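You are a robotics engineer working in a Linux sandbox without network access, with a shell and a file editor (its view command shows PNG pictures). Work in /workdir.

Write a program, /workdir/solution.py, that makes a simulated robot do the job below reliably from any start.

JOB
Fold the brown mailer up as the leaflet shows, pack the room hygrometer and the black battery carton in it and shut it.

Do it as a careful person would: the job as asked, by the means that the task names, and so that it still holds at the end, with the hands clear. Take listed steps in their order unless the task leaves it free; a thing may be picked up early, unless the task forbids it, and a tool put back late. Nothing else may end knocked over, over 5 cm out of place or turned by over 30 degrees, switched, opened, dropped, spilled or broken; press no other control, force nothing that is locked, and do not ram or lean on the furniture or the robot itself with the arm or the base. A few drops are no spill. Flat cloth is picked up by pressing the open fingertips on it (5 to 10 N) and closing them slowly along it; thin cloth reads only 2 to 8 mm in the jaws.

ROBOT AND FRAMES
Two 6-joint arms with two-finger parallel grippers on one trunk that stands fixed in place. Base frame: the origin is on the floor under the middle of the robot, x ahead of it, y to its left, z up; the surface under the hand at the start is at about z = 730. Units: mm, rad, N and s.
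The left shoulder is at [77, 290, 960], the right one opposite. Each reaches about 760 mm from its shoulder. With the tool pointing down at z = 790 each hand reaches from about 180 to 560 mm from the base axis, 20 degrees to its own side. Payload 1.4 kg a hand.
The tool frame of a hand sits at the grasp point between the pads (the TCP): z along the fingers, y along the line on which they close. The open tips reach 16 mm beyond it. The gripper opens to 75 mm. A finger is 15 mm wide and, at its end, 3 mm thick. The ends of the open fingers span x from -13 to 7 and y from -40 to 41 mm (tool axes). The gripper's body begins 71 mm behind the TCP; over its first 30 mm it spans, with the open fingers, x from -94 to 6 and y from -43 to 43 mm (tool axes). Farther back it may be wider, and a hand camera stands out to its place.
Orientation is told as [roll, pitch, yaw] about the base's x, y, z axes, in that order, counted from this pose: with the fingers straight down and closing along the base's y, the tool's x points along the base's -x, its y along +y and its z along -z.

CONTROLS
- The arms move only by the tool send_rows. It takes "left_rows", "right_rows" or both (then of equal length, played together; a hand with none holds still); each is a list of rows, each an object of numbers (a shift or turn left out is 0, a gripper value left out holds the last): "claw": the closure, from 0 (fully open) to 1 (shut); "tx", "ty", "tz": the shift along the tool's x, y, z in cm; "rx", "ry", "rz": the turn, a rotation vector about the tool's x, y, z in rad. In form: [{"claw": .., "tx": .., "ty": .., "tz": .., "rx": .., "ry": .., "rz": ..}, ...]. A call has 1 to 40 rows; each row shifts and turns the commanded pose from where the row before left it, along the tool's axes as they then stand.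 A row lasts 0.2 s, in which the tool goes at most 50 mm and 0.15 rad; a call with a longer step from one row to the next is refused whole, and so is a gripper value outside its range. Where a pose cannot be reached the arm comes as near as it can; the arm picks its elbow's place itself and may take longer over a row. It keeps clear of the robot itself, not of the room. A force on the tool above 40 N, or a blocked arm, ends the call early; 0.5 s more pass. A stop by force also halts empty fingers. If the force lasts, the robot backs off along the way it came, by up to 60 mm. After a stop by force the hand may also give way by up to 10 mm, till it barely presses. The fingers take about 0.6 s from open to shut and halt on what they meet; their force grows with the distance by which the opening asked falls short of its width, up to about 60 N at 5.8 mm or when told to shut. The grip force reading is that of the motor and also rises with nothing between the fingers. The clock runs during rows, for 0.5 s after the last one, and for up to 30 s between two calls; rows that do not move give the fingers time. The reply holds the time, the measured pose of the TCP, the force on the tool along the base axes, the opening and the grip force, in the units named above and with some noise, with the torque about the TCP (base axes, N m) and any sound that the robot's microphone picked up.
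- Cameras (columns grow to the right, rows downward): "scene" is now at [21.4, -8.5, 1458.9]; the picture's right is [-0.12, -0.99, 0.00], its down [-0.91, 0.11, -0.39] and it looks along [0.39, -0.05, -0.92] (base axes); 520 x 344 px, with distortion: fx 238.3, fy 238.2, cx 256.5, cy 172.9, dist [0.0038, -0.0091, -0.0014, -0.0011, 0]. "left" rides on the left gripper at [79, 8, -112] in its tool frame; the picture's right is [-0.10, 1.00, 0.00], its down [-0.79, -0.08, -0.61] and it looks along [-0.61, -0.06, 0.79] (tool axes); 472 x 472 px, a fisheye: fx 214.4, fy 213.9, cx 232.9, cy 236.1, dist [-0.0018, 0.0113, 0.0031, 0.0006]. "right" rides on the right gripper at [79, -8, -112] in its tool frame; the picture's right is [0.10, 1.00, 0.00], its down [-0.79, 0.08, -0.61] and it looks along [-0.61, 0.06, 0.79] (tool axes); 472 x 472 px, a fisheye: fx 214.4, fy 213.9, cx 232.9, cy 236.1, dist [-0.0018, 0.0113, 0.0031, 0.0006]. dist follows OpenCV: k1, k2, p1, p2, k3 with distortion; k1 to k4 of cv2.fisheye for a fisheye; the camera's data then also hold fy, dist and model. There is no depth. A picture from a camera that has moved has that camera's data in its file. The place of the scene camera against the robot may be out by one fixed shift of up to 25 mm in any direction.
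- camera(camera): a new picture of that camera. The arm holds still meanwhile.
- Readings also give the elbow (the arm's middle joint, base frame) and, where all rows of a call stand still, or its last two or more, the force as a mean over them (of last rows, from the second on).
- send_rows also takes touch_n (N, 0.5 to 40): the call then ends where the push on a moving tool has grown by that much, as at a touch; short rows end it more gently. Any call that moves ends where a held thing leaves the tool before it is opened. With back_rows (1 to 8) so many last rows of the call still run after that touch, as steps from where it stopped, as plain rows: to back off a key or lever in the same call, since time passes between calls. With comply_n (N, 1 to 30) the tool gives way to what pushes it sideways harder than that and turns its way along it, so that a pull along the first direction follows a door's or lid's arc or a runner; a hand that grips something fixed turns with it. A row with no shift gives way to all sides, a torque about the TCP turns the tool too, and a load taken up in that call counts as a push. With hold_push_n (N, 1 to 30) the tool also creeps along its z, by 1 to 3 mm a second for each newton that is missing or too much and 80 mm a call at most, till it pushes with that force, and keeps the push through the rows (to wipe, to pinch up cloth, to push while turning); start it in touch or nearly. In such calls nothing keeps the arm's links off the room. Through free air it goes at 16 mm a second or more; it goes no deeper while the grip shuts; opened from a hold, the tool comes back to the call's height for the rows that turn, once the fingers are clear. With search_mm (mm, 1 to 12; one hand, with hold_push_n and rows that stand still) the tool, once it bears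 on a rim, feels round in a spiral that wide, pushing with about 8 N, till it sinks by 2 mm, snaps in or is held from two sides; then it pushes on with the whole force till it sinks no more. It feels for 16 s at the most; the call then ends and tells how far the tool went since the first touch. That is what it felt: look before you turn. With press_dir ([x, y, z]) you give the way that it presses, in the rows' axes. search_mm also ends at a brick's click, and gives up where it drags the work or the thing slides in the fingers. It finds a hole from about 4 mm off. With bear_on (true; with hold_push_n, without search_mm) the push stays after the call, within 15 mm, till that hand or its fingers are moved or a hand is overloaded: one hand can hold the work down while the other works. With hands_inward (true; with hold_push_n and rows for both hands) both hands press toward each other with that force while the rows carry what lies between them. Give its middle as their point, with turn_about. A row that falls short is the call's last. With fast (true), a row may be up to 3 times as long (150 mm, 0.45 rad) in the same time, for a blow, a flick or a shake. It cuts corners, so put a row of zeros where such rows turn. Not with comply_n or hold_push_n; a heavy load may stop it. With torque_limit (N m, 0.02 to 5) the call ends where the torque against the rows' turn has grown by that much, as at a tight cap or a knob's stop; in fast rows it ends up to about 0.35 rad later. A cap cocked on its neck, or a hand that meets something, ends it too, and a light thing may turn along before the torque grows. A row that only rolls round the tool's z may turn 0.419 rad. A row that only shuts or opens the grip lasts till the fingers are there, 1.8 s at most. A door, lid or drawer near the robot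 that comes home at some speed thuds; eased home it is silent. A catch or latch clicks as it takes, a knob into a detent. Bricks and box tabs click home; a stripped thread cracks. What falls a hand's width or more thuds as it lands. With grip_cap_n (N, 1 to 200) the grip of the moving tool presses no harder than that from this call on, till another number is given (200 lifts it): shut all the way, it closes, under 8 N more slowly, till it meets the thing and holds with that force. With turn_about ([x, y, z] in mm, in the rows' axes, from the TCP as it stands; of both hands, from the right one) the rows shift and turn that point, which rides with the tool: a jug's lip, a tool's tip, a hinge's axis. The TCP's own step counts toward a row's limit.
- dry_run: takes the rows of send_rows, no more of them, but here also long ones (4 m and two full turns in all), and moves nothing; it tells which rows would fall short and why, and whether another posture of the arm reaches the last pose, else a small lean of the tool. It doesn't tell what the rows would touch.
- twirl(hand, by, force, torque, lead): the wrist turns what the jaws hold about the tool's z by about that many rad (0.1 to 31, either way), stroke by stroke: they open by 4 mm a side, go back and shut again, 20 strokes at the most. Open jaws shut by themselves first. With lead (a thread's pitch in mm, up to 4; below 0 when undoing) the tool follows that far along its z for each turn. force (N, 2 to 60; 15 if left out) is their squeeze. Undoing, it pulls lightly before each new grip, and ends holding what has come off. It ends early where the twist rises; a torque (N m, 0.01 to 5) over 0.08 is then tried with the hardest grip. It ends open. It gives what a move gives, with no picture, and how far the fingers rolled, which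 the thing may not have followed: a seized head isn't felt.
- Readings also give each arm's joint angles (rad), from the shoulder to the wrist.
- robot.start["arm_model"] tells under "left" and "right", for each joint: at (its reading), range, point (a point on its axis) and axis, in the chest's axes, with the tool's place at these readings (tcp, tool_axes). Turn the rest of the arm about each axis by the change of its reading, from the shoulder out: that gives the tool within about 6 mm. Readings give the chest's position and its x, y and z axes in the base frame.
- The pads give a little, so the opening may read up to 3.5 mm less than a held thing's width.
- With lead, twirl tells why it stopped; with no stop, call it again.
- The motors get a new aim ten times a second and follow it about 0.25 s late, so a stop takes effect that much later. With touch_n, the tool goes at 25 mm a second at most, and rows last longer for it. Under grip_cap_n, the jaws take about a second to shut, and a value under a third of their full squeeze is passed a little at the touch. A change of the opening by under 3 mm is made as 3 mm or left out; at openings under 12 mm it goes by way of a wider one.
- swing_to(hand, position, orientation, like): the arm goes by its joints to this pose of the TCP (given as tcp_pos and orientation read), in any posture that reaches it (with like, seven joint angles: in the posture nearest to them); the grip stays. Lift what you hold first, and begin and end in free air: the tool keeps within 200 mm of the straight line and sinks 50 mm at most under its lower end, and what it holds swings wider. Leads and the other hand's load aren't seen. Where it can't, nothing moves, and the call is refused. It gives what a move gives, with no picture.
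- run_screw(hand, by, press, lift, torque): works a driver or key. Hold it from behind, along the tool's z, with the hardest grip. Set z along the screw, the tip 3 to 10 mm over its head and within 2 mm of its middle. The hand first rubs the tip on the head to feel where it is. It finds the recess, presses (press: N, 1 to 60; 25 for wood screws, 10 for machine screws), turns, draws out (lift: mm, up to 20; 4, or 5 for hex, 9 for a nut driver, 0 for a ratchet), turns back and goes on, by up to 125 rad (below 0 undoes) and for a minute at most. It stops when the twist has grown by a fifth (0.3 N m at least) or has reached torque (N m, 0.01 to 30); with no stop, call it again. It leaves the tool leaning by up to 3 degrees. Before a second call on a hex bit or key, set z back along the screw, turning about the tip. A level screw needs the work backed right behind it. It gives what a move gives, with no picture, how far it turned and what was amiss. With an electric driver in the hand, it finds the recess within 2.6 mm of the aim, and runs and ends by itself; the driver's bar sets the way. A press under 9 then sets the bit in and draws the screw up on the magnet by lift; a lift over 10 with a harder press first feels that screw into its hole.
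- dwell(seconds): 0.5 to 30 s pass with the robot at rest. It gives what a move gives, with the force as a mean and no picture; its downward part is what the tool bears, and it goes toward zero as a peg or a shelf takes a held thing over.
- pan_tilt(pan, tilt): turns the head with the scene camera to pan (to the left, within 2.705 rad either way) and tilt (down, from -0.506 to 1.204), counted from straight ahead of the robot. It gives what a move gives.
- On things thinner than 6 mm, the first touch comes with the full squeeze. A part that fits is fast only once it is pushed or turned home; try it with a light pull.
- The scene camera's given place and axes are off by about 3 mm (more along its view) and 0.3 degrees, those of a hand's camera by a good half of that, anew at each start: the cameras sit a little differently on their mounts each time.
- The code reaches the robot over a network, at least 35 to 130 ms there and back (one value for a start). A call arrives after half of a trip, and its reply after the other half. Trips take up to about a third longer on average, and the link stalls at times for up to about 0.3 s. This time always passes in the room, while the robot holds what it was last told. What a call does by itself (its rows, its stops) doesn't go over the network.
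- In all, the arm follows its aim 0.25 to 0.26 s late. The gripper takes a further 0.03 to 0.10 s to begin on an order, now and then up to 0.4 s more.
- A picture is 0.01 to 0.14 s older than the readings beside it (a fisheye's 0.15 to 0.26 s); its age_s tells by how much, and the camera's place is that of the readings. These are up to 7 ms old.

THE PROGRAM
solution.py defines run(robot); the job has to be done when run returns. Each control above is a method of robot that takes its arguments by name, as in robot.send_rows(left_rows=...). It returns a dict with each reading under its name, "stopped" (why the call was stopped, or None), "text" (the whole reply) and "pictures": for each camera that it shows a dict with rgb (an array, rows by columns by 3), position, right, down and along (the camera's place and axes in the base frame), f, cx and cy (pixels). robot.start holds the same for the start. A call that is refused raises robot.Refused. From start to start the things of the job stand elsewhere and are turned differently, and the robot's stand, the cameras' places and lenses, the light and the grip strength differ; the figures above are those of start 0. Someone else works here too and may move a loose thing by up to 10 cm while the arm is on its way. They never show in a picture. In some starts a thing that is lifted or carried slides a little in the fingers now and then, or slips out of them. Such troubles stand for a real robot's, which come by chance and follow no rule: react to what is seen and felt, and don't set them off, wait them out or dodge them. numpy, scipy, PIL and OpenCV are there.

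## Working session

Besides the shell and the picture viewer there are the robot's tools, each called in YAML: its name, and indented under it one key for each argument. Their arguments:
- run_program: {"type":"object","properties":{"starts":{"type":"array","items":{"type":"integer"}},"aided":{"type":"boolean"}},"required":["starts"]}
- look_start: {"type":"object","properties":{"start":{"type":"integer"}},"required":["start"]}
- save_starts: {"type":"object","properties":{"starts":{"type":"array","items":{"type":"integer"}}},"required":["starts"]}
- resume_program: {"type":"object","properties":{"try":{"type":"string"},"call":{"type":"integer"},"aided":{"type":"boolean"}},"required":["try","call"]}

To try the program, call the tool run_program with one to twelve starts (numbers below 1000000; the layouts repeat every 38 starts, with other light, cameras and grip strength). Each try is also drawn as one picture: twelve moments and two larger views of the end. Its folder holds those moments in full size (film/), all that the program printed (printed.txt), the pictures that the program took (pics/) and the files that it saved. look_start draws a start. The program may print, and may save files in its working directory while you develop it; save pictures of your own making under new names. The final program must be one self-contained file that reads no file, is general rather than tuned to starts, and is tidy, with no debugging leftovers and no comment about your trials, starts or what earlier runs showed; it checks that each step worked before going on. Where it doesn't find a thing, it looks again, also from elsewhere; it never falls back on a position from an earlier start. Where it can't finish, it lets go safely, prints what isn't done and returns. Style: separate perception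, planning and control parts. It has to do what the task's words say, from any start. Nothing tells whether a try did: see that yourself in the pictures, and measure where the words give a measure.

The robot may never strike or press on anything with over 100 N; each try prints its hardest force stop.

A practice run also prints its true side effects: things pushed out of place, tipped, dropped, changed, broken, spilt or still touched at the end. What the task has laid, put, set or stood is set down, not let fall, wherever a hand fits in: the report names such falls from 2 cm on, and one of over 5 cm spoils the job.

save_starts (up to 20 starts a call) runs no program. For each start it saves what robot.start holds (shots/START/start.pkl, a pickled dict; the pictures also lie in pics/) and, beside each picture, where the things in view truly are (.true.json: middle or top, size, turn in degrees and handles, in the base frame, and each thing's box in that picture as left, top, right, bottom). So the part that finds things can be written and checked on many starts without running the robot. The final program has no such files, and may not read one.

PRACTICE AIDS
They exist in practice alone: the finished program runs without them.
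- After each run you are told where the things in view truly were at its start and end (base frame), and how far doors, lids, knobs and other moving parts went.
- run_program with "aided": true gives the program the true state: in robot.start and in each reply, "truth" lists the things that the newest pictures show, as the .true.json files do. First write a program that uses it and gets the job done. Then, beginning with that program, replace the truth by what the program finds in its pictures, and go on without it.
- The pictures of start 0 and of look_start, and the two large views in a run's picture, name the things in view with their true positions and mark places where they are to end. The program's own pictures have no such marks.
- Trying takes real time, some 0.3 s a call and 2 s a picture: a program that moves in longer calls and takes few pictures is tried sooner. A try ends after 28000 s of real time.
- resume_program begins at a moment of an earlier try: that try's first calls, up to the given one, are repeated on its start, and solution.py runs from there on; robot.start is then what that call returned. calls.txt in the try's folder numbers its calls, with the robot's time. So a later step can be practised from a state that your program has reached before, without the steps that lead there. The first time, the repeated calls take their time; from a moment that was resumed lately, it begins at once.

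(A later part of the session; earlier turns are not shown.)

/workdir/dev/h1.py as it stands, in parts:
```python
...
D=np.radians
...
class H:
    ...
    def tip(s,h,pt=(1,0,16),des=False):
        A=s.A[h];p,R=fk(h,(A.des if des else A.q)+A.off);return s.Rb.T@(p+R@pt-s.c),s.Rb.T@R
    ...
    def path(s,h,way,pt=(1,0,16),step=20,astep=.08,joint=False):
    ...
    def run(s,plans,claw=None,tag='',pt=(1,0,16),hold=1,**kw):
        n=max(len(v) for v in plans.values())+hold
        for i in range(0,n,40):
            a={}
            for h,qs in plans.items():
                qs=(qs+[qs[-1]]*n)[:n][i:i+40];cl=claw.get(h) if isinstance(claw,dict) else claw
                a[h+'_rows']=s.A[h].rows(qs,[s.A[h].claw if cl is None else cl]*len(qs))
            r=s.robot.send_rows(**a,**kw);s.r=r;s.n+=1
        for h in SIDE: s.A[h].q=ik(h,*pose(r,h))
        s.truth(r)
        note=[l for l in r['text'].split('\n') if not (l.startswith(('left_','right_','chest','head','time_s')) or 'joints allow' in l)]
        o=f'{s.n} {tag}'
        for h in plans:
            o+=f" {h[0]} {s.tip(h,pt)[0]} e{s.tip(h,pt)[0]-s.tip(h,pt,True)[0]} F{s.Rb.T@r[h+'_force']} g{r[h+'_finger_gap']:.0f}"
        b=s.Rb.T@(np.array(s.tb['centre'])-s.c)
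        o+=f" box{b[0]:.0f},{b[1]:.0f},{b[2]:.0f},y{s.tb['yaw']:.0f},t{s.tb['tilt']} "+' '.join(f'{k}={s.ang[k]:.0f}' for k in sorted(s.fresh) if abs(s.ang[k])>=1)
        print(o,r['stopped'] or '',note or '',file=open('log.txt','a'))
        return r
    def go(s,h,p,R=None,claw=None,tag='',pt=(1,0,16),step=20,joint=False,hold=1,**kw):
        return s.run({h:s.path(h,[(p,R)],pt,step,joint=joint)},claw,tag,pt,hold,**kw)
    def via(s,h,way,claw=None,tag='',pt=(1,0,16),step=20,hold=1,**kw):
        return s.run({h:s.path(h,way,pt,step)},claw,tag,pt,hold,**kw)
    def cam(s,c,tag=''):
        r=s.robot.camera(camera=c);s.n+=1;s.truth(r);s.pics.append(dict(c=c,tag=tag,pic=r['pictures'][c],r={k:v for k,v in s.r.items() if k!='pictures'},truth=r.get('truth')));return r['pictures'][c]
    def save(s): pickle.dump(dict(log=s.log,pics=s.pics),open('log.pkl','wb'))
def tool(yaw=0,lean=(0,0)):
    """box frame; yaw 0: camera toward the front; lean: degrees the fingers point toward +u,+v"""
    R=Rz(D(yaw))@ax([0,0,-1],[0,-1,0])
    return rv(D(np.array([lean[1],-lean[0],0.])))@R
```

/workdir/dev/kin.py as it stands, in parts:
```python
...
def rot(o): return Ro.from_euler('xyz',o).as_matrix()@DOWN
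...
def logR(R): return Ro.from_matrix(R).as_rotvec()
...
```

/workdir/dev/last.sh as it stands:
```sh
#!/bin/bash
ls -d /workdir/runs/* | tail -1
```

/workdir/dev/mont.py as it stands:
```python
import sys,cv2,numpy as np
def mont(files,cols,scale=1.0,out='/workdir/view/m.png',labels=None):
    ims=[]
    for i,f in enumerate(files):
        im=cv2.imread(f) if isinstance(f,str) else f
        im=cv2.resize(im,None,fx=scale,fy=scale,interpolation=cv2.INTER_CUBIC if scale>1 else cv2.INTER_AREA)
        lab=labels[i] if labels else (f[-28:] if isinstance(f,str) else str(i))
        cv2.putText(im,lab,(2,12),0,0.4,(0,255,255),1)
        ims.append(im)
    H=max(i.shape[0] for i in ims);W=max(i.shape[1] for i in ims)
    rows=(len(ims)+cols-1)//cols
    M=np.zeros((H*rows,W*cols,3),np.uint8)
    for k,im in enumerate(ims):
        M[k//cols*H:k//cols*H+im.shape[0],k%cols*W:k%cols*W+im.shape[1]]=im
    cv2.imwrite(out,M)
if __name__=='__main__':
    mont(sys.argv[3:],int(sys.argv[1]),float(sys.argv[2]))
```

```bash
cd /workdir; cat > solution.py <<'E'
import sys; sys.path.insert(0,'/workdir/dev')
from h1 import *
def run(robot):
    s=H(robot)
    L,R='right','left'
    pt=(1,40,16)
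    s.run({L:s.path(L,[((70,0,60),tool(0,(-15,0)))],joint=True),R:s.path(R,[((-262,0,60),tool(0,(55,0)))],pt,joint=True)},claw={L:1,R:0})
    s.cam('scene')
    for z in (15,-8): s.go(L,(70,0,z))
    for z in (15,3,-1): s.go(R,(-255,0,z),pt=pt)
    for u in (245,240,235,230): s.go(R,(-u,0,-1),step=4,pt=pt)
    s.cam(R)
    for u,z in ((229,2),(228,6),(226,10),(220,10),(210,10),(200,12),(190,20),(170,30),(150,35),(130,40)): s.go(R,(-u,0,z),step=4,pt=pt)
    s.cam(R);s.cam('scene')
    for u,z in ((115,45),(105,45)): s.go(R,(-u,0,z),step=4,pt=pt)
    s.cam(R);s.cam('scene')
    for u,z in ((130,40),(160,30),(200,20),(260,20)): s.go(R,(-u,0,z),step=4,pt=pt)
    for i in range(2): robot.dwell(seconds=5); s.go(R,(-260,0,20),pt=pt)
    s.save()
E
```

```text
(no output)
```

run_program:
  starts: [33]
  aided: true

```text
start 33: the program ran to its end; ended at 57 s after 36 calls; force stops 0; side effects: pk box is still touched; picture: runs/009_start33/film.png
truly, at the start (base frame, mm): brown mailer middle [316.0, 45.0, 731.0], turned -85.0 degrees; room hygrometer middle [335.0, 432.0, 740.0], turned -175.0 degrees; brown mailer inside top [320.0, 45.0, 733.0], turned -85.0 degrees; black battery carton middle [345.0, -243.0, 738.0], turned -122.0 degrees; brown mailer left wall top middle [299.0, 219.0, 731.0], turned to 0.0 degrees (shut 90.0, open 0.0); brown mailer left outer wall middle [303.0, 184.0, 731.0], turned to 0.0 degrees (shut 90.0, open 0.0); brown mailer left inner wall middle [296.0, 253.0, 731.0], turned to 0.0 degrees (shut 90.0, open 0.0); brown mailer right front ear middle [233.0, -98.0, 731.0], turned to -0.0 degrees (shut 90.0, open 0.0); brown mailer left back ear middle [400.0, 188.0, 731.0], turned to 0.0 degrees (shut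 90.0, open 0.0); brown mailer right outer wall middle [329.0, -94.0, 731.0], turned to 0.0 degrees (shut 90.0, open 0.0); brown mailer front wall middle [219.0, 36.0, 731.0], turned to 0.0 degrees (shut 90.0, open 0.0); brown mailer right wall top middle [333.0, -129.0, 731.0], turned to 0.0 degrees (shut 90.0, open 0.0); brown mailer left front ear middle [207.0, 170.0, 731.0], turned to -0.0 degrees (shut 90.0, open 0.0); brown mailer right inner wall middle [336.0, -163.0, 731.0], turned to 0.0 degrees (shut 90.0, open 0.0); brown mailer right back ear middle [425.0, -80.0, 731.0], turned to 0.0 degrees (shut 90.0, open 0.0); brown mailer left lid wing middle [500.0, 184.0, 731.0], turned to 0.0 degrees (shut 90.0, open 0.0)
truly, at the end (base frame, mm): brown mailer middle [316.0, 45.0, 731.0], turned -85.0 degrees; room hygrometer middle [335.0, 432.0, 740.0], turned -175.0 degrees; brown mailer inside top [320.0, 46.0, 733.0], turned -85.0 degrees; black battery carton middle [345.0, -243.0, 738.0], turned -122.0 degrees; brown mailer right outer wall middle [329.0, -94.0, 731.0], turned to 0.0 degrees (shut 90.0, open 0.0); brown mailer left inner wall middle [296.0, 253.0, 732.0], turned to -0.0 degrees (shut 90.0, open 0.0); brown mailer right wall top middle [333.0, -129.0, 731.0], turned to -0.0 degrees (shut 90.0, open 0.0); brown mailer left wall top middle [300.0, 219.0, 732.0], turned to 0.0 degrees (shut 90.0, open 0.0); brown mailer right front ear middle [233.0, -98.0, 731.0], turned to 0.0 degrees (shut 90.0, open 0.0); brown mailer right back ear middle [425.0, -80.0, 731.0], turned to 0.0 degrees (shut 90.0, open 0.0); brown mailer left outer wall middle [303.0, 185.0, 731.0], turned to -0.0 degrees (shut 90.0, open 0.0); brown mailer right inner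 wall middle [336.0, -163.0, 731.0], turned to -0.0 degrees (shut 90.0, open 0.0); brown mailer front wall middle [219.0, 36.0, 731.0], turned to 0.0 degrees (shut 90.0, open 0.0); brown mailer back wall middle [414.0, 55.0, 731.0], turned to 0.0 degrees (shut 90.0, open 0.0); brown mailer left back ear middle [400.0, 189.0, 731.0], turned to -0.0 degrees (shut 90.0, open 0.0); brown mailer left front ear middle [207.0, 170.0, 732.0], turned to -0.0 degrees (shut 90.0, open 0.0)
truly, parts that move: brown mailer left wall top turns from 90 (shut) to 0 (open) degrees: 0 at the start, 0 to 0 on the way, 0 at the end; brown mailer left outer wall turns from 90 (shut) to 0 (open) degrees: 0 at the start, 0 to 0 on the way, -0 at the end; brown mailer left inner wall turns from 90 (shut) to 0 (open) degrees: 0 at the start, 0 to 0 on the way, -0 at the end; brown mailer right front ear turns from 90 (shut) to 0 (open) degrees: -0 at the start, -0 to -0 on the way, 0 at the end; brown mailer left back ear turns from 90 (shut) to 0 (open) degrees: 0 at the start, 0 to 0 on the way, -0 at the end; brown mailer right outer wall turns from 90 (shut) to 0 (open) degrees: 0 at the start, 0 to 0 on the way, 0 at the end; brown mailer front wall turns from 90 (shut) to 0 (open) degrees: 0 at the start, 0 to 0 on the way, 0 at the end; brown mailer right wall top turns from 90 (shut) to 0 (open) degrees: 0 at the start, 0 to 0 on the way, -0 at the end
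```

```bash
cd /workdir; cat $(dev/last.sh)/log.txt; python3 dev/mont.py 3 1 $(ls $(dev/last.sh)/pics/*.png | tail -6)
```

```text
1  r [71.6 -3.3 56.9] e[ 1.6 -3.3 -3.1] F[ 0.4 -1.7  1.2] g0 l [-239.3   -3.9   91.2] e[-0.2 -3.9 -1.6] F[-0.7  0.3  1.6] g75 box0,0,1,y-85,t0   
3  r [71.5 -3.6 14.4] e[ 1.5 -3.6 -0.6] F[-0.6 -0.2  1.1] g0 box0,0,1,y-85,t0   
4  r [70.2 -3.8  5. ] e[ 0.2 -3.8 13. ] F[ 1.2 -1.4 10.2] g0 box0,0,1,y-85,t0   
5  l [-255.4   -5.    14. ] e[-0.4 -5.  -1. ] F[-1.3 -0.3  0.5] g75 box0,0,1,y-85,t0   
6  l [-256.7    0.8    2. ] e[-1.7  0.8 -1. ] F[ 0.7 -1.9  1.5] g75 box0,0,1,y-85,t0   
7  l [-257.1    1.5   -0.1] e[-2.1  1.5  0.9] F[-0.8 -2.2  3.1] g75 box0,0,1,y-85,t0   
8  l [-248.3    0.4    0.4] e[-3.3  0.4  1.4] F[-5.6  1.4  1.7] g75 box0,0,1,y-85,t0   
9  l [-243.6    0.2    0.6] e[-3.6  0.2  1.6] F[-2.9  0.7 -0.3] g75 box0,0,1,y-85,t0   
10  l [-242.4    1.     0.4] e[-7.4  1.   1.4] F[-6.3  1.   1.8] g75 box0,0,1,y-85,t0   
11  l [-241.6    4.5    0.6] e[-11.6   4.5   1.6] F[-9.   0.9  3.7] g75 box0,0,1,y-85,t0   
13  l [-241.7    2.7    0.7] e[-12.7   2.7  -1.3] F[-7.8  0.7  0.5] g75 box0,0,1,y-85,t0   
14  l [-242.    -0.7    0.9] e[-14.   -0.7  -5.1] F[-7.3  1.1 -2.7] g75 box0,0,1,y-85,t0   
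15  l [-227.6   -5.6    9.2] e[-1.6 -5.6 -0.8] F[-1.5  1.5 -2.1] g75 box0,0,1,y-85,t0   
16  l [-222.8   -4.4    8.8] e[-2.8 -4.4 -1.2] F[-1.9  1.4 -2.3] g75 box0,0,1,y-85,t0   
17  l [-212.6   -4.     8.8] e[-2.6 -4.  -1.2] F[-2.6  1.5 -1.5] g75 box0,0,1,y-85,t0   
18  l [-202.2   -3.7   11. ] e[-2.2 -3.7 -1. ] F[-2.1  1.4 -2.4] g75 box0,0,1,y-85,t0   
19  l [-192.9   -3.6   19. ] e[-2.9 -3.6 -1. ] F[-2.1  2.6 -1.8] g75 box0,0,1,y-85,t0   
20  l [-172.2   -2.9   29. ] e[-2.2 -2.9 -1. ] F[-3.   2.3 -1.1] g75 box0,0,1,y-85,t0   
21  l [-152.8   -2.2   33.7] e[-2.8 -2.2 -1.3] F[-1.5  1.3 -1.9] g75 box0,0,1,y-85,t0   
22  l [-131.9   -1.8   37.8] e[-1.9 -1.8 -2.2] F[-1.4  2.2 -2.1] g75 box0,0,1,y-85,t0   
25  l [-115.3   -2.3   44.2] e[-0.3 -2.3 -0.8] F[-1.4  2.1 -1.7] g75 box0,0,1,y-85,t0   
26  l [-106.3   -2.5   45.9] e[-1.3 -2.5  0.9] F[-0.7  2.1 -1.3] g75 box0,0,1,y-85,t0   
29  l [-131.4   -1.    37.2] e[-1.4 -1.  -2.8] F[ 2.  -2.2  0.9] g75 box0,0,1,y-85,t0   
30  l [-160.8   -1.3   28.4] e[-0.8 -1.3 -1.6] F[ 2.3 -2.4  1.9] g75 box0,0,1,y-85,t0   
31  l [-199.6    0.4   21.7] e[0.4 0.4 1.7] F[ 1.5 -1.9  1.2] g75 box0,0,1,y-85,t0   
32  l [-260.5    1.    20.4] e[-0.5  1.   0.4] F[ 0.7 -0.8  0.2] g75 box0,0,1,y-85,t0   
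33  l [-260.9    0.8   20.3] e[-0.9  0.8  0.3] F[2.6 0.1 0.7] g75 box0,0,1,y-85,t0   
34  l [-261.     1.    20.3] e[-1.   1.   0.3] F[0.8 0.  1.5] g75 box0,0,1,y-85,t0   
```

View /workdir/view/m.png

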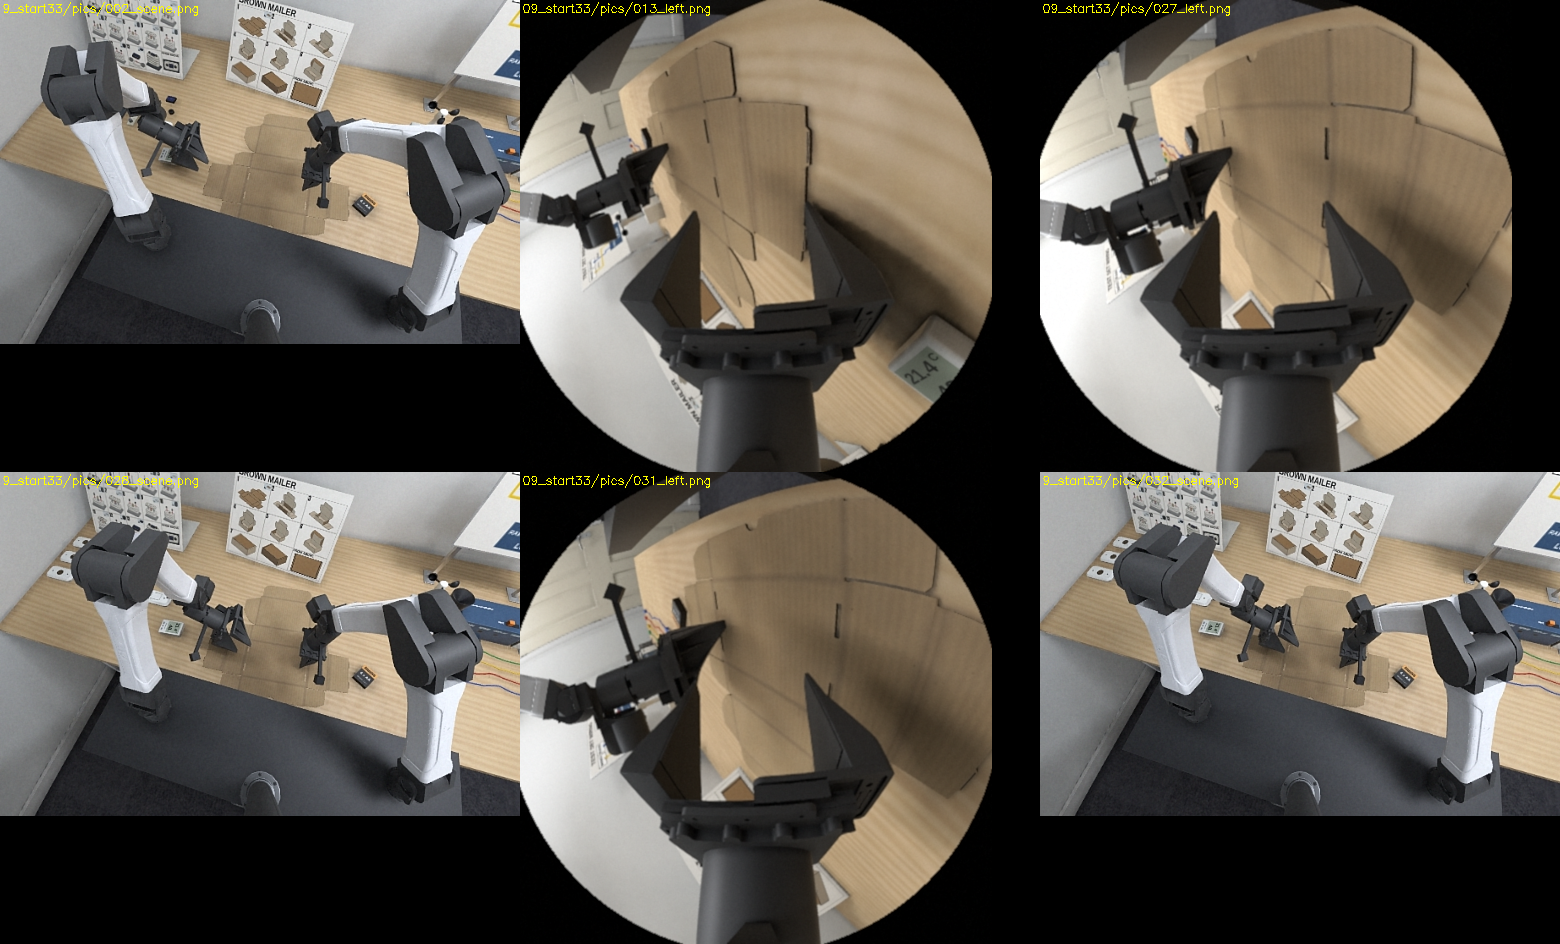

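```bash
cd /workdir; sed -i 's/            o+=f" {h\[0\]} {s.tip(h,pt)\[0\]} e{s.tip(h,pt)\[0\]-s.tip(h,pt,True)\[0\]} F{s.Rb.T@r\[h+.\_force.\]} g{r\[h+.\_finger_gap.\]:.0f}"/            o+=f" {h[0]} {f3(s.tip(h,pt)[0])} e{f3(s.tip(h,pt)[0]-s.tip(h,pt,True)[0])} F{f3(s.Rb.T@r[h+"_force"])} g{r[h+"_finger_gap"]:.0f}"/' dev/h1.py; cat >> dev/h1.py <<'E'
def f3(v): return ','.join(f'{x:.0f}' for x in v)
def say(*a): print(*a,file=open('log.txt','a'))
E
cat > solution.py <<'E'
import sys; sys.path.insert(0,'/workdir/dev')
from h1 import *
def lift(s,h,hinge,out,Ln,R,pt,pre,angs,tag):
    hinge=np.array([*hinge,0.]);out=np.array([*out,0.]);up=np.array([0,0,1.])
    s.go(h,hinge+out*(Ln+10)+up*40,R,pt=pt,joint=True,tag=tag)
    s.go(h,hinge+out*(Ln+8)-up*1,pt=pt,step=10)
    s.go(h,hinge+out*(Ln-pre)-up*1,pt=pt,step=3)
    a0=0
    for a in angs:
        s.via(h,[(hinge+(out*np.cos(b)+up*np.sin(b))*(Ln-pre),None) for b in D(np.linspace(a0,a,5)[1:])],pt=pt,tag=f'a{a}');a0=a
    p=s.tip(h,pt,True)[0]
    s.via(h,[(p+out*50,None),(p+out*70+up*30,None)],pt=pt,step=8,tag='off')
    s.robot.dwell(seconds=5);s.run({h:[s.A[h].des]})
def run(robot):
    s=H(robot)
    L,R='right','left'
    s.run({L:s.path(L,[((70,0,60),tool(0,(-15,0)))],joint=True),R:s.path(R,[((-200,-90,90),tool(0,(0,0)))],joint=True)},claw=1)
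    s.cam('scene')
    for z in (15,-8): s.go(L,(70,0,z))
    lift(s,R,(-105,-92),(-1,0),63,tool(0),(1,-3,16),10,(5,10,20,30,45,60,75,90),'ear closed side')
    lift(s,R,(-105,92),(-1,0),63,tool(90),(7,0,16),10,(5,10,20,30,45,60,75,90),'ear front edge')
    s.go(R,(-250,0,90),tool(0),claw=0.7,joint=True)
    lift(s,R,(-178,0),(-1,0),62,tool(0,(0,0)),(1,-14,16),10,(5,10,20,30,45,60,75,90),'inner, single outer face')
    s.cam('scene')
    s.save()
E
```

```text
(no output)
```

run_program:
  starts: [33]
  aided: true

```text
start 33: the program ran to its end; ended at 98 s after 48 calls; force stops 0; side effects: pk box is still touched; picture: runs/010_start33/film.png
truly, at the start (base frame, mm): brown mailer middle [316.0, 45.0, 731.0], turned -85.0 degrees; room hygrometer middle [335.0, 432.0, 740.0], turned -175.0 degrees; brown mailer inside top [320.0, 45.0, 733.0], turned -85.0 degrees; black battery carton middle [345.0, -243.0, 738.0], turned -122.0 degrees; brown mailer left wall top middle [299.0, 219.0, 731.0], turned to 0.0 degrees (shut 90.0, open 0.0); brown mailer left outer wall middle [303.0, 184.0, 731.0], turned to 0.0 degrees (shut 90.0, open 0.0); brown mailer left inner wall middle [296.0, 253.0, 731.0], turned to 0.0 degrees (shut 90.0, open 0.0); brown mailer right front ear middle [233.0, -98.0, 731.0], turned to -0.0 degrees (shut 90.0, open 0.0); brown mailer left back ear middle [400.0, 188.0, 731.0], turned to 0.0 degrees (shut 90.0, open 0.0); brown mailer right outer wall middle [329.0, -94.0, 731.0], turned to 0.0 degrees (shut 90.0, open 0.0); brown mailer front wall middle [219.0, 36.0, 731.0], turned to 0.0 degrees (shut 90.0, open 0.0); brown mailer right wall top middle [333.0, -129.0, 731.0], turned to 0.0 degrees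 (shut 90.0, open 0.0); brown mailer left front ear middle [207.0, 170.0, 731.0], turned to -0.0 degrees (shut 90.0, open 0.0); brown mailer right inner wall middle [336.0, -163.0, 731.0], turned to 0.0 degrees (shut 90.0, open 0.0); brown mailer right back ear middle [425.0, -80.0, 731.0], turned to 0.0 degrees (shut 90.0, open 0.0); brown mailer left lid wing middle [500.0, 184.0, 731.0], turned to 0.0 degrees (shut 90.0, open 0.0)
truly, at the end (base frame, mm): brown mailer middle [316.0, 45.0, 731.0], turned -85.0 degrees; room hygrometer middle [335.0, 432.0, 740.0], turned -175.0 degrees; brown mailer inside top [320.0, 46.0, 733.0], turned -85.0 degrees; black battery carton middle [345.0, -243.0, 738.0], turned -122.0 degrees; brown mailer right outer wall middle [329.0, -94.0, 731.0], turned to 0.0 degrees (shut 90.0, open 0.0); brown mailer right wall top middle [333.0, -129.0, 731.0], turned to -0.0 degrees (shut 90.0, open 0.0); brown mailer right front ear middle [233.0, -98.0, 731.0], turned to 0.0 degrees (shut 90.0, open 0.0); brown mailer right back ear middle [425.0, -80.0, 731.0], turned to 0.0 degrees (shut 90.0, open 0.0); brown mailer left inner wall middle [296.0, 254.0, 731.0], turned to 0.0 degrees (shut 90.0, open 0.0); brown mailer right inner wall middle [336.0, -163.0, 731.0], turned to -0.0 degrees (shut 90.0, open 0.0); brown mailer front wall middle [219.0, 36.0, 731.0], turned to 0.0 degrees (shut 90.0, open 0.0); brown mailer back wall middle [414.0, 55.0, 731.0], turned to 0.0 degrees (shut 90.0, open 0.0); brown mailer left wall top middle [300.0, 220.0, 731.0], turned to -0.0 degrees (shut 90.0, open 0.0); brown mailer left outer wall middle [303.0, 185.0, 731.0], turned to -0.0 degrees (shut 90.0, open 0.0); brown mailer left back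 ear middle [400.0, 189.0, 731.0], turned to -0.0 degrees (shut 90.0, open 0.0); brown mailer left front ear middle [207.0, 171.0, 732.0], turned to -0.0 degrees (shut 90.0, open 0.0)
truly, parts that move: brown mailer left wall top turns from 90 (shut) to 0 (open) degrees: 0 at the start, 0 to 0 on the way, -0 at the end; brown mailer left outer wall turns from 90 (shut) to 0 (open) degrees: 0 at the start, 0 to 0 on the way, -0 at the end; brown mailer left inner wall turns from 90 (shut) to 0 (open) degrees: 0 at the start, 0 to 0 on the way, 0 at the end; brown mailer right front ear turns from 90 (shut) to 0 (open) degrees: -0 at the start, -0 to -0 on the way, 0 at the end; brown mailer left back ear turns from 90 (shut) to 0 (open) degrees: 0 at the start, 0 to 0 on the way, -0 at the end; brown mailer right outer wall turns from 90 (shut) to 0 (open) degrees: 0 at the start, 0 to 0 on the way, 0 at the end; brown mailer front wall turns from 90 (shut) to 0 (open) degrees: 0 at the start, 0 to 0 on the way, 0 at the end; brown mailer right wall top turns from 90 (shut) to 0 (open) degrees: 0 at the start, 0 to 0 on the way, -0 at the end
```

```bash
cd /workdir; cat $(dev/last.sh)/log.txt
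```

```text
1  r 71,-3,57 e1,-3,-3 F-0,-1,1 g0 l -201,-91,90 e-1,-1,0 F-2,1,0 g0 box0,0,1,y-85,t0   
3  r 71,-3,14 e1,-3,-1 F1,0,1 g0 box0,0,1,y-85,t0   
4  r 70,-3,5 e0,-3,13 F2,-1,10 g0 box0,0,1,y-85,t0   
5 ear closed side l -182,-96,39 e-4,-4,-1 F-1,1,2 g0 box0,0,1,y-85,t0   
6  l -180,-97,11 e-4,-5,12 F-1,0,2 g0 box0,0,1,y-85,t0   ["left hand out of reach, approached as far as the arm can: row 4 (row 4: the arm would meet the robot's body; short by 4.0 mm and 0.0 rad)"]
7  l -159,-92,10 e-1,0,11 F-2,-2,1 g0 box0,0,1,y-85,t0   
8 a5 l -156,-90,18 e1,2,13 F-1,0,-2 g0 box0,0,1,y-85,t0   
9 a10 l -157,-90,22 e0,2,13 F1,-0,-3 g0 box0,0,1,y-85,t0   
10 a20 l -155,-90,31 e-0,2,13 F-1,1,-3 g0 box0,0,1,y-85,t0   
11 a30 l -151,-90,41 e0,2,14 F-1,1,-2 g0 box0,0,1,y-85,t0   
12 a45 l -143,-90,52 e-0,2,14 F-0,0,-2 g0 box0,0,1,y-85,t0   
13 a60 l -133,-91,59 e-1,1,13 F-1,0,-1 g0 box0,0,1,y-85,t0   
14 a75 l -121,-92,62 e-2,0,11 F-2,-2,1 g0 box0,0,1,y-85,t0   
15 a90 l -107,-93,64 e-2,-1,11 F-3,-1,1 g0 box0,0,1,y-85,t0   
16 off l -175,-91,96 e0,1,13 F1,-1,-2 g0 box0,0,1,y-85,t0   
17  l -178,-90,96 e-0,2,13 F1,-1,-2 g0 box0,0,1,y-85,t0   
18 ear front edge l -178,92,50 e-0,0,10 F-1,-3,1 g0 box0,0,1,y-85,t0   
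19  l -178,87,9 e-2,-5,10 F-0,-1,2 g0 box0,0,1,y-85,t0   
20  l -162,92,10 e-4,0,11 F-1,-3,2 g0 box0,0,1,y-85,t0   
21 a5 l -162,93,15 e-4,1,11 F0,-0,-3 g0 box0,0,1,y-85,t0   
22 a10 l -161,93,21 e-3,1,11 F-1,0,-3 g0 box0,0,1,y-85,t0   
23 a20 l -158,93,29 e-4,1,11 F0,1,-2 g0 box0,0,1,y-85,t0   
24 a30 l -154,93,37 e-4,1,11 F-1,0,-2 g0 box0,0,1,y-85,t0   
25 a45 l -145,92,49 e-2,-0,11 F-0,-0,-2 g0 box0,0,1,y-85,t0   
26 a60 l -134,93,57 e-3,1,11 F-0,0,-2 g0 box0,0,1,y-85,t0   
27 a75 l -122,92,62 e-3,-0,11 F-0,0,-1 g0 box0,0,1,y-85,t0   
28 a90 l -108,92,64 e-3,0,11 F-1,-3,-1 g0 box0,0,1,y-85,t0   
29 off l -176,93,96 e-1,1,13 F0,-0,-2 g0 box0,0,1,y-85,t0   
30  l -183,94,96 e-2,2,13 F-0,-0,-2 g0 box0,0,1,y-85,t0   
31  l -252,1,102 e-2,1,12 F1,3,-0 g22 box0,0,1,y-85,t0   
32 inner, single outer face l -254,-5,50 e-4,-5,10 F2,-0,1 g22 box0,0,1,y-85,t0   
33  l -252,-4,9 e-4,-4,10 F-1,1,1 g22 box0,0,1,y-85,t0   
34  l -234,3,10 e-4,3,11 F-1,-2,0 g22 box0,0,1,y-85,t0   
35 a5 l -234,2,17 e-4,2,13 F-0,-1,-2 g22 box0,0,1,y-85,t0   
36 a10 l -233,3,21 e-3,3,12 F-1,-0,-2 g22 box0,0,1,y-85,t0   
37 a20 l -231,1,30 e-4,1,13 F-1,-1,-3 g22 box0,0,1,y-85,t0   
38 a30 l -228,1,39 e-5,1,13 F-1,-0,-2 g22 box0,0,1,y-85,t0   
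39 a45 l -218,1,49 e-3,1,12 F-1,1,-1 g22 box0,0,1,y-85,t0   
40 a60 l -207,2,57 e-3,2,12 F-2,1,-3 g22 box0,0,1,y-85,t0   
41 a75 l -194,2,62 e-3,2,12 F-2,0,-2 g22 box0,0,1,y-85,t0   
42 a90 l -181,1,64 e-3,1,12 F-2,-2,0 g22 box0,0,1,y-85,t0   
43 off l -250,2,96 e-2,2,14 F0,0,-2 g22 box0,0,1,y-85,t0   
44  l -264,3,97 e-2,3,15 F1,-0,-2 g22 box0,0,1,y-85,t0   
```

```bash
cd /workdir; python3 - <<'E'
s=open('dev/h1.py').read()
s=s.replace("        return r\n    def go(","""        if r['stopped'] or any('reach' in l for l in note): raise Exception('desync '+str(r['stopped'])+str(note))
        return r
    def go(""")
open('dev/h1.py','w').write(s)
s=open('solution.py').read()
s=s.replace("    lift(s,R,(-105,-92),(-1,0),63,tool(0),(1,-3,16),10,(5,10,20,30,45,60,75,90),'ear closed side')\n","    lift(s,R,(-105,-92),(-1,0),63,tool(-35),(1,-3,16),10,(5,10,20,30,45,60,75,90),'ear closed side')\n")
s=s.replace("    s.cam('scene')\n    for z","""    s.cam('scene')
    A=s.A[R]
    for y in (300,150,50):
      for z in (746,800,860):
        o=[]
        for yaw,lean in ((0,0),(45,0),(90,0),(-45,0),(0,20),(0,40),(0,-20)):
            Rt=rot([0,-D(lean),D(yaw)]);p,R0=A.cmd;t=R0.T@(np.array([330,y,z])-p)/10;w=logR(R0.T@Rt);d=Rt.T@[-.6,0,0]
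            rows=[dict(tx=t[0],ty=t[1],tz=t[2],rx=w[0],ry=w[1],rz=w[2])]+[dict(tx=d[0],ty=d[1],tz=d[2])]*39
            txt=robot.dry_run(left_rows=[{k:float(v) for k,v in r.items()} for r in rows])['text']
            import re;m=re.search(r'row (\\d+): ([^;]*)',txt)
            o.append((330-6*(int(m[1])-1),m[2][-12:]) if m else None)
        say(y,z,o)
    for z""")
open('solution.py','w').write(s)
E
```

```text
(no output)
```

run_program:
  starts: [33]
  aided: true

```text
start 33: the program crashed; ended at 12 s after 68 calls; force stops 0; side effects: pk box is still touched; picture: runs/011_start33/film.png
truly, at the start (base frame, mm): brown mailer middle [316.0, 45.0, 731.0], turned -85.0 degrees; room hygrometer middle [335.0, 432.0, 740.0], turned -175.0 degrees; brown mailer inside top [320.0, 45.0, 733.0], turned -85.0 degrees; black battery carton middle [345.0, -243.0, 738.0], turned -122.0 degrees; brown mailer left wall top middle [299.0, 219.0, 731.0], turned to 0.0 degrees (shut 90.0, open 0.0); brown mailer left outer wall middle [303.0, 184.0, 731.0], turned to 0.0 degrees (shut 90.0, open 0.0); brown mailer left inner wall middle [296.0, 253.0, 731.0], turned to 0.0 degrees (shut 90.0, open 0.0); brown mailer right front ear middle [233.0, -98.0, 731.0], turned to -0.0 degrees (shut 90.0, open 0.0); brown mailer left back ear middle [400.0, 188.0, 731.0], turned to 0.0 degrees (shut 90.0, open 0.0); brown mailer right outer wall middle [329.0, -94.0, 731.0], turned to 0.0 degrees (shut 90.0, open 0.0); brown mailer front wall middle [219.0, 36.0, 731.0], turned to 0.0 degrees (shut 90.0, open 0.0); brown mailer right wall top middle [333.0, -129.0, 731.0], turned to 0.0 degrees (shut 90.0, open 0.0); brown mailer left front ear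 middle [207.0, 170.0, 731.0], turned to -0.0 degrees (shut 90.0, open 0.0); brown mailer right inner wall middle [336.0, -163.0, 731.0], turned to 0.0 degrees (shut 90.0, open 0.0); brown mailer right back ear middle [425.0, -80.0, 731.0], turned to 0.0 degrees (shut 90.0, open 0.0); brown mailer left lid wing middle [500.0, 184.0, 731.0], turned to 0.0 degrees (shut 90.0, open 0.0)
truly, at the end (base frame, mm): brown mailer middle [316.0, 45.0, 731.0], turned -85.0 degrees; room hygrometer middle [335.0, 432.0, 740.0], turned -175.0 degrees; brown mailer inside top [320.0, 45.0, 733.0], turned -85.0 degrees; black battery carton middle [345.0, -243.0, 738.0], turned -122.0 degrees; brown mailer right outer wall middle [329.0, -94.0, 731.0], turned to 0.0 degrees (shut 90.0, open 0.0); brown mailer right wall top middle [333.0, -129.0, 731.0], turned to -0.0 degrees (shut 90.0, open 0.0); brown mailer right front ear middle [233.0, -98.0, 731.0], turned to 0.0 degrees (shut 90.0, open 0.0); brown mailer right back ear middle [425.0, -80.0, 731.0], turned to 0.0 degrees (shut 90.0, open 0.0); brown mailer left front ear middle [207.0, 170.0, 732.0], turned to -0.0 degrees (shut 90.0, open 0.0); brown mailer right inner wall middle [336.0, -163.0, 731.0], turned to -0.0 degrees (shut 90.0, open 0.0); brown mailer front wall middle [219.0, 36.0, 731.0], turned to 0.0 degrees (shut 90.0, open 0.0); brown mailer back wall middle [414.0, 54.0, 731.0], turned to 0.0 degrees (shut 90.0, open 0.0); brown mailer left inner wall middle [296.0, 253.0, 731.0], turned to 0.0 degrees (shut 90.0, open 0.0); brown mailer left wall top middle [299.0, 219.0, 731.0], turned to -0.0 degrees (shut 90.0, open 0.0); brown mailer left outer wall middle [303.0, 184.0, 731.0], turned to -0.0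 degrees (shut 90.0, open 0.0); brown mailer right lid wing middle [523.0, -56.0, 731.0], turned to 0.0 degrees (shut 90.0, open 0.0)
truly, parts that move: brown mailer left wall top turns from 90 (shut) to 0 (open) degrees: 0 at the start, 0 to 0 on the way, -0 at the end; brown mailer left outer wall turns from 90 (shut) to 0 (open) degrees: 0 at the start, 0 to 0 on the way, -0 at the end; brown mailer left inner wall turns from 90 (shut) to 0 (open) degrees: 0 at the start, 0 to 0 on the way, 0 at the end; brown mailer right front ear turns from 90 (shut) to 0 (open) degrees: -0 at the start, -0 to -0 on the way, 0 at the end; brown mailer left back ear turns from 90 (shut) to 0 (open) degrees: 0 at the start, 0 to 0 on the way, 0 at the end; brown mailer right outer wall turns from 90 (shut) to 0 (open) degrees: 0 at the start, 0 to 0 on the way, 0 at the end; brown mailer front wall turns from 90 (shut) to 0 (open) degrees: 0 at the start, 0 to 0 on the way, 0 at the end; brown mailer right wall top turns from 90 (shut) to 0 (open) degrees: 0 at the start, 0 to 0 on the way, -0 at the end
Traceback (most recent call last):
  File "solution.py", line 31, in run
    lift(s,R,(-105,-92),(-1,0),63,tool(-35),(1,-3,16),10,(5,10,20,30,45,60,75,90),'ear closed side')
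    ~~~~^^^^^^^^^^^^^^^^^^^^^^^^^^^^^^^^^^^^^^^^^^^^^^^^^^^^^^^^^^^^^^^^^^^^^^^^^^^^^^^^^^^^^^^^^^^^
  File "solution.py", line 5, in lift
    s.go(h,hinge+out*(Ln+10)+up*40,R,pt=pt,joint=True,tag=tag)
    ~~~~^^^^^^^^^^^^^^^^^^^^^^^^^^^^^^^^^^^^^^^^^^^^^^^^^^^^^^
  File "/workdir/dev/h1.py", line 68, in go
    return s.run({h:s.path(h,[(p,R)],pt,step,joint=joint)},claw,tag,pt,hold,**kw)
           ~~~~~^^^^^^^^^^^^^^^^^^^^^^^^^^^^^^^^^^^^^^^^^^^^^^^^^^^^^^^^^^^^^^^^^
  File "/workdir/dev/h1.py", line 65, in run
    if r['stopped'] or any('reach' in l for l in note): raise Exception('desync '+str(r['stopped'])+str(note))
                                                        ^^^^^^^^^^^^^^^^^^^^^^^^^^^^^^^^^^^^^^^^^^^^^^^^^^^^^^
Exception: desync None["left hand out of reach, approached as far as the arm can: row 2 (row 2: the arm would meet the robot's body; short by 6.0 mm and 0.07 rad)"]
```

```bash
cd /workdir; cat $(dev/last.sh)/log.txt
```

```text
1  r 72,-3,57 e2,-3,-3 F0,-2,1 g0 l -201,-89,90 e-1,1,0 F-1,2,0 g0 box0,0,1,y-85,t0   
300 746 [(252, "robot's body"), (234, "robot's body"), (204, "robot's body"), (222, "robot's body"), (294, "robot's body"), (330, "robot's body"), (150, "robot's body")]
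300 800 [(210, "robot's body"), (174, "robot's body"), (186, "robot's body"), (180, "robot's body"), (234, "robot's body"), (330, "robot's body"), (174, "robot's body")]
300 860 [(222, "robot's body"), (168, "robot's body"), (168, "robot's body"), (162, "robot's body"), (258, "robot's body"), (258, "robot's body"), (180, "robot's body")]
150 746 [(252, "robot's body"), (234, "robot's body"), (246, 'he shoulder)'), (222, "robot's body"), (294, "robot's body"), (330, "robot's body"), (150, "robot's body")]
150 800 [(168, "robot's body"), (174, "robot's body"), (246, 'he shoulder)'), (180, "robot's body"), (186, "robot's body"), (330, "robot's body"), (168, "robot's body")]
150 860 [(168, "robot's body"), (162, "robot's body"), (246, 'he shoulder)'), (162, "robot's body"), (162, "robot's body"), (168, "robot's body"), (168, "robot's body")]
50 746 [(330, 'he other arm'), (234, "robot's body"), (330, 'he shoulder)'), (330, 'he other arm'), (330, 'he other arm'), (330, "robot's body"), (330, 'he other arm')]
50 800 [(330, 'he other arm'), (330, 'he other arm'), (330, 'he shoulder)'), (330, 'he other arm'), (330, 'he other arm'), (330, "robot's body"), (330, 'he other arm')]
50 860 [(330, 'he other arm'), (162, "robot's body"), (330, 'he shoulder)'), (330, 'he other arm'), (330, 'he other arm'), (162, "robot's body"), (306, 'he other arm')]
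3  r 72,-3,14 e2,-3,-1 F0,0,1 g0 box0,0,1,y-85,t0   
4  r 70,-3,5 e0,-3,13 F1,-1,10 g0 box0,0,1,y-85,t0   
5 ear closed side l -197,-94,83 e-19,-2,43 F-1,-0,2 g0 box0,0,1,y-85,t0   ["left hand out of reach, approached as far as the arm can: row 2 (row 2: the arm would meet the robot's body; short by 6.0 mm and 0.07 rad)"]
```

```bash
cd /workdir; python3 - <<'E'
s=open('solution.py').read()
a=s.index("    A=s.A[R]");b=s.index("    for z in (15,-8)")
s=s[:a]+s[b:]
s=s.replace("((-200,-90,90),tool(0,(0,0)))","((-200,-90,90),tool(-35,(0,0)))")
open('solution.py','w').write(s)
E
```

```text
(no output)
```

run_program:
  starts: [24]
  aided: true

```text
start 24: the program ran to its end; ended at 98 s after 48 calls; force stops 0; side effects: pk box is still touched; picture: runs/012_start24/film.png
truly, at the start (base frame, mm): brown mailer middle [359.0, 28.0, 731.0], turned -87.0 degrees; room hygrometer middle [452.0, 359.0, 740.0], turned 58.0 degrees; brown mailer inside top [363.0, 28.0, 733.0], turned -87.0 degrees; black battery carton middle [382.0, -278.0, 738.0], turned 76.0 degrees; brown mailer left wall top middle [348.0, 202.0, 731.0], turned to 0.0 degrees (shut 90.0, open 0.0); brown mailer left outer wall middle [351.0, 167.0, 731.0], turned to 0.0 degrees (shut 90.0, open 0.0); brown mailer left inner wall middle [346.0, 236.0, 731.0], turned to 0.0 degrees (shut 90.0, open 0.0); brown mailer left front ear middle [254.0, 156.0, 731.0], turned to -0.0 degrees (shut 90.0, open 0.0); brown mailer left back ear middle [447.0, 168.0, 731.0], turned to 0.0 degrees (shut 90.0, open 0.0); brown mailer right front ear middle [270.0, -113.0, 731.0], turned to -0.0 degrees (shut 90.0, open 0.0); brown mailer right wall top middle [369.0, -147.0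, 731.0], turned to 0.0 degrees (shut 90.0, open 0.0); brown mailer right outer wall middle [367.0, -112.0, 731.0], turned to 0.0 degrees (shut 90.0, open 0.0); brown mailer right inner wall middle [371.0, -181.0, 731.0], turned to 0.0 degrees (shut 90.0, open 0.0); brown mailer right back ear middle [463.0, -101.0, 731.0], turned to 0.0 degrees (shut 90.0, open 0.0); brown mailer front wall middle [261.0, 22.0, 731.0], turned to 0.0 degrees (shut 90.0, open 0.0); brown mailer back wall middle [457.0, 34.0, 731.0], turned to -0.0 degrees (shut 90.0, open 0.0)
truly, at the end (base frame, mm): brown mailer middle [358.0, 28.0, 731.0], turned -86.0 degrees; room hygrometer middle [452.0, 359.0, 740.0], turned 58.0 degrees; brown mailer inside top [362.0, 28.0, 733.0], turned -86.0 degrees; black battery carton middle [382.0, -278.0, 738.0], turned 76.0 degrees; brown mailer right outer wall middle [368.0, -112.0, 732.0], turned to 0.0 degrees (shut 90.0, open 0.0); brown mailer right wall top middle [370.0, -147.0, 732.0], turned to -0.0 degrees (shut 90.0, open 0.0); brown mailer right back ear middle [464.0, -100.0, 732.0], turned to 0.0 degrees (shut 90.0, open 0.0); brown mailer left inner wall middle [343.0, 236.0, 732.0], turned to -0.3 degrees (shut 90.0, open 0.0); brown mailer right front ear middle [271.0, -114.0, 732.0], turned to 0.0 degrees (shut 90.0, open 0.0); brown mailer right inner wall middle [373.0, -181.0, 732.0], turned to -0.0 degrees (shut 90.0, open 0.0); brown mailer left wall top middle [345.0, 202.0, 732.0], turned to -0.5 degrees (shut 90.0, open 0.0); brown mailer back wall middle [456.0, 35.0, 732.0], turned to 0.0 degrees (shut 90.0, open 0.0); brown mailer front wall middle [260.0, 21.0, 732.0], turned to 0.0 degrees (shut 90.0, open 0.0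); brown mailer left outer wall middle [348.0, 167.0, 732.0], turned to 0.8 degrees (shut 90.0, open 0.0); brown mailer left back ear middle [445.0, 169.0, 732.0], turned to 0.6 degrees (shut 90.0, open 0.0); brown mailer left front ear middle [252.0, 155.0, 732.0], turned to 0.0 degrees (shut 90.0, open 0.0)
truly, parts that move: brown mailer left wall top turns from 90 (shut) to 0 (open) degrees: 0 at the start, -0.5 to 12.8 on the way, -0.5 at the end; brown mailer left outer wall turns from 90 (shut) to 0 (open) degrees: 0 at the start, 0 to 8.5 on the way, 0.8 at the end; brown mailer left inner wall turns from 90 (shut) to 0 (open) degrees: 0 at the start, -0.3 to 12.3 on the way, -0.3 at the end; brown mailer left front ear turns from 90 (shut) to 0 (open) degrees: -0 at the start, -0 to 9.6 on the way, 0 at the end; brown mailer left back ear turns from 90 (shut) to 0 (open) degrees: 0 at the start, 0 to 5.8 on the way, 0.6 at the end; brown mailer right front ear turns from 90 (shut) to 0 (open) degrees: -0 at the start, -0 to -0 on the way, 0 at the end; brown mailer right wall top turns from 90 (shut) to 0 (open) degrees: 0 at the start, 0 to 0 on the way, -0 at the end; brown mailer right outer wall turns from 90 (shut) to 0 (open) degrees: 0 at the start, 0 to 0 on the way, 0 at the end
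```

```bash
cd /workdir; cat $(dev/last.sh)/log.txt
```

```text
1  r 72,-1,58 e2,-1,-2 F0,0,2 g0 l -201,-91,91 e-1,-1,1 F0,3,0 g0 box0,0,1,y-87,t0   
3  r 72,-2,14 e2,-2,-1 F-1,1,2 g0 box0,0,1,y-87,t0   
4  r 71,-1,5 e1,-1,13 F3,-2,9 g0 box0,0,1,y-87,t0   
5 ear closed side l -180,-96,38 e-2,-4,-2 F-1,-0,1 g0 box0,0,1,y-87,t0   
6  l -180,-99,-1 e-4,-7,0 F-0,1,7 g0 box0,0,1,y-87,t0   
7  l -173,-101,-1 e-15,-9,0 F-4,-1,1 g0 box1,-1,1,y-86,t0   
8 a5 l -172,-101,5 e-15,-9,1 F-3,0,-2 g0 box1,-1,1,y-86,t0 lfe=6  
9 a10 l -172,-101,10 e-15,-9,1 F-3,0,-2 g0 box1,-1,1,y-86,t0 lfe=10  
10 a20 l -156,-93,21 e-1,-1,3 F-0,1,-2 g0 box1,-1,1,y-86,t0   
11 a30 l -150,-92,27 e0,0,1 F-1,-0,-3 g0 box1,-1,1,y-86,t0   
12 a45 l -142,-92,38 e0,-0,1 F-0,1,-2 g0 box1,-1,1,y-86,t0   
13 a60 l -130,-92,47 e1,-0,1 F-1,-0,-2 g0 box1,-1,1,y-86,t0   
14 a75 l -119,-94,50 e-0,-2,-1 F-2,-3,0 g0 box1,-1,1,y-86,t0   
15 a90 l -106,-94,52 e-1,-2,-1 F-3,-2,0 g0 box1,-1,1,y-86,t0   
16 off l -173,-92,84 e2,-0,1 F1,-0,-2 g0 box1,-1,1,y-86,t0   
17  l -175,-90,85 e2,0,2 F-0,-0,-1 g0 box1,-1,1,y-86,t0   
18 ear front edge l -178,86,40 e0,-6,-0 F-1,-3,1 g0 box1,-1,1,y-86,t0   
19  l -176,88,-2 e-0,-4,-1 F-2,-0,4 g0 box-0,-1,1,y-86,t0   
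20  l -169,90,-1 e-11,-2,-0 F-4,-3,2 g0 box-0,-1,1,y-86,t0   
21 a5 l -168,90,2 e-10,-2,-3 F-3,1,-2 g0 box-0,-1,1,y-86,t0 lbe=3  
22 a10 l -168,90,5 e-11,-2,-4 F-3,1,-2 g0 box-0,-1,1,y-86,t0 lbe=6  
23 a20 l -155,91,17 e-0,-1,-1 F-1,-0,-2 g0 box-0,-1,1,y-86,t0   
24 a30 l -151,91,26 e-0,-1,-1 F-1,0,-2 g0 box-0,-1,1,y-86,t0   
25 a45 l -143,91,36 e-0,-1,-1 F-1,1,-1 g0 box-0,-1,1,y-86,t0   
26 a60 l -131,91,44 e0,-1,-2 F-0,0,-2 g0 box-0,-1,1,y-86,t0   
27 a75 l -118,91,51 e1,-1,-0 F-1,-2,-1 g0 box-0,-1,1,y-86,t0   
28 a90 l -105,91,53 e0,-1,-0 F-2,-4,1 g0 box-0,-1,1,y-86,t0   
29 off l -173,90,83 e2,-2,0 F0,-1,-2 g0 box-0,-1,1,y-86,t0   
30  l -179,91,84 e2,-1,1 F0,-1,-2 g0 box-0,-1,1,y-86,t0   
31  l -247,-1,91 e3,-1,1 F1,3,-1 g22 box-0,-1,1,y-86,t0   
32 inner, single outer face l -248,-4,40 e2,-4,-0 F0,1,2 g22 box-0,-1,1,y-86,t0   
33  l -247,-6,0 e1,-6,1 F-1,0,7 g22 box-0,-1,1,y-86,t0   
34  l -237,-3,0 e-7,-3,1 F-3,-3,1 g22 box-0,-1,1,y-86,t0   
35 a5 l -236,-3,5 e-6,-3,0 F-3,-0,-2 g22 box-0,-1,1,y-86,t0 lo=1  
36 a10 l -236,-3,9 e-7,-3,-0 F-4,-0,-2 g22 box-0,-1,1,y-86,t0 li=1 lo=2 lt=1  
37 a20 l -235,-3,18 e-8,-3,0 F-3,-1,-2 g22 box-0,-1,1,y-86,t0 li=3 lo=5 lt=3  
38 a30 l -233,-3,26 e-10,-3,-0 F-2,-0,-2 g22 box-0,-1,1,y-86,t0 li=4 lo=7 lt=5  
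39 a45 l -229,-3,37 e-15,-3,0 F-5,-1,-1 g22 box-0,-1,1,y-86,t0 li=8 lo=8 lt=8  
40 a60 l -225,-4,46 e-21,-4,1 F-6,-1,-0 g22 box-0,-1,1,y-86,t0 li=12 lo=8 lt=13  
41 a75 l -191,-0,51 e1,-0,1 F-1,-0,-2 g22 box-0,-1,1,y-86,t0   
42 a90 l -177,-1,52 e1,-1,0 F-1,-3,1 g22 box-0,-1,1,y-86,t0   
43 off l -245,0,83 e3,0,1 F1,0,-3 g22 box-0,-1,1,y-86,t0   
44  l -259,1,84 e3,1,2 F-0,1,-1 g22 box-0,-1,1,y-86,t0   
```

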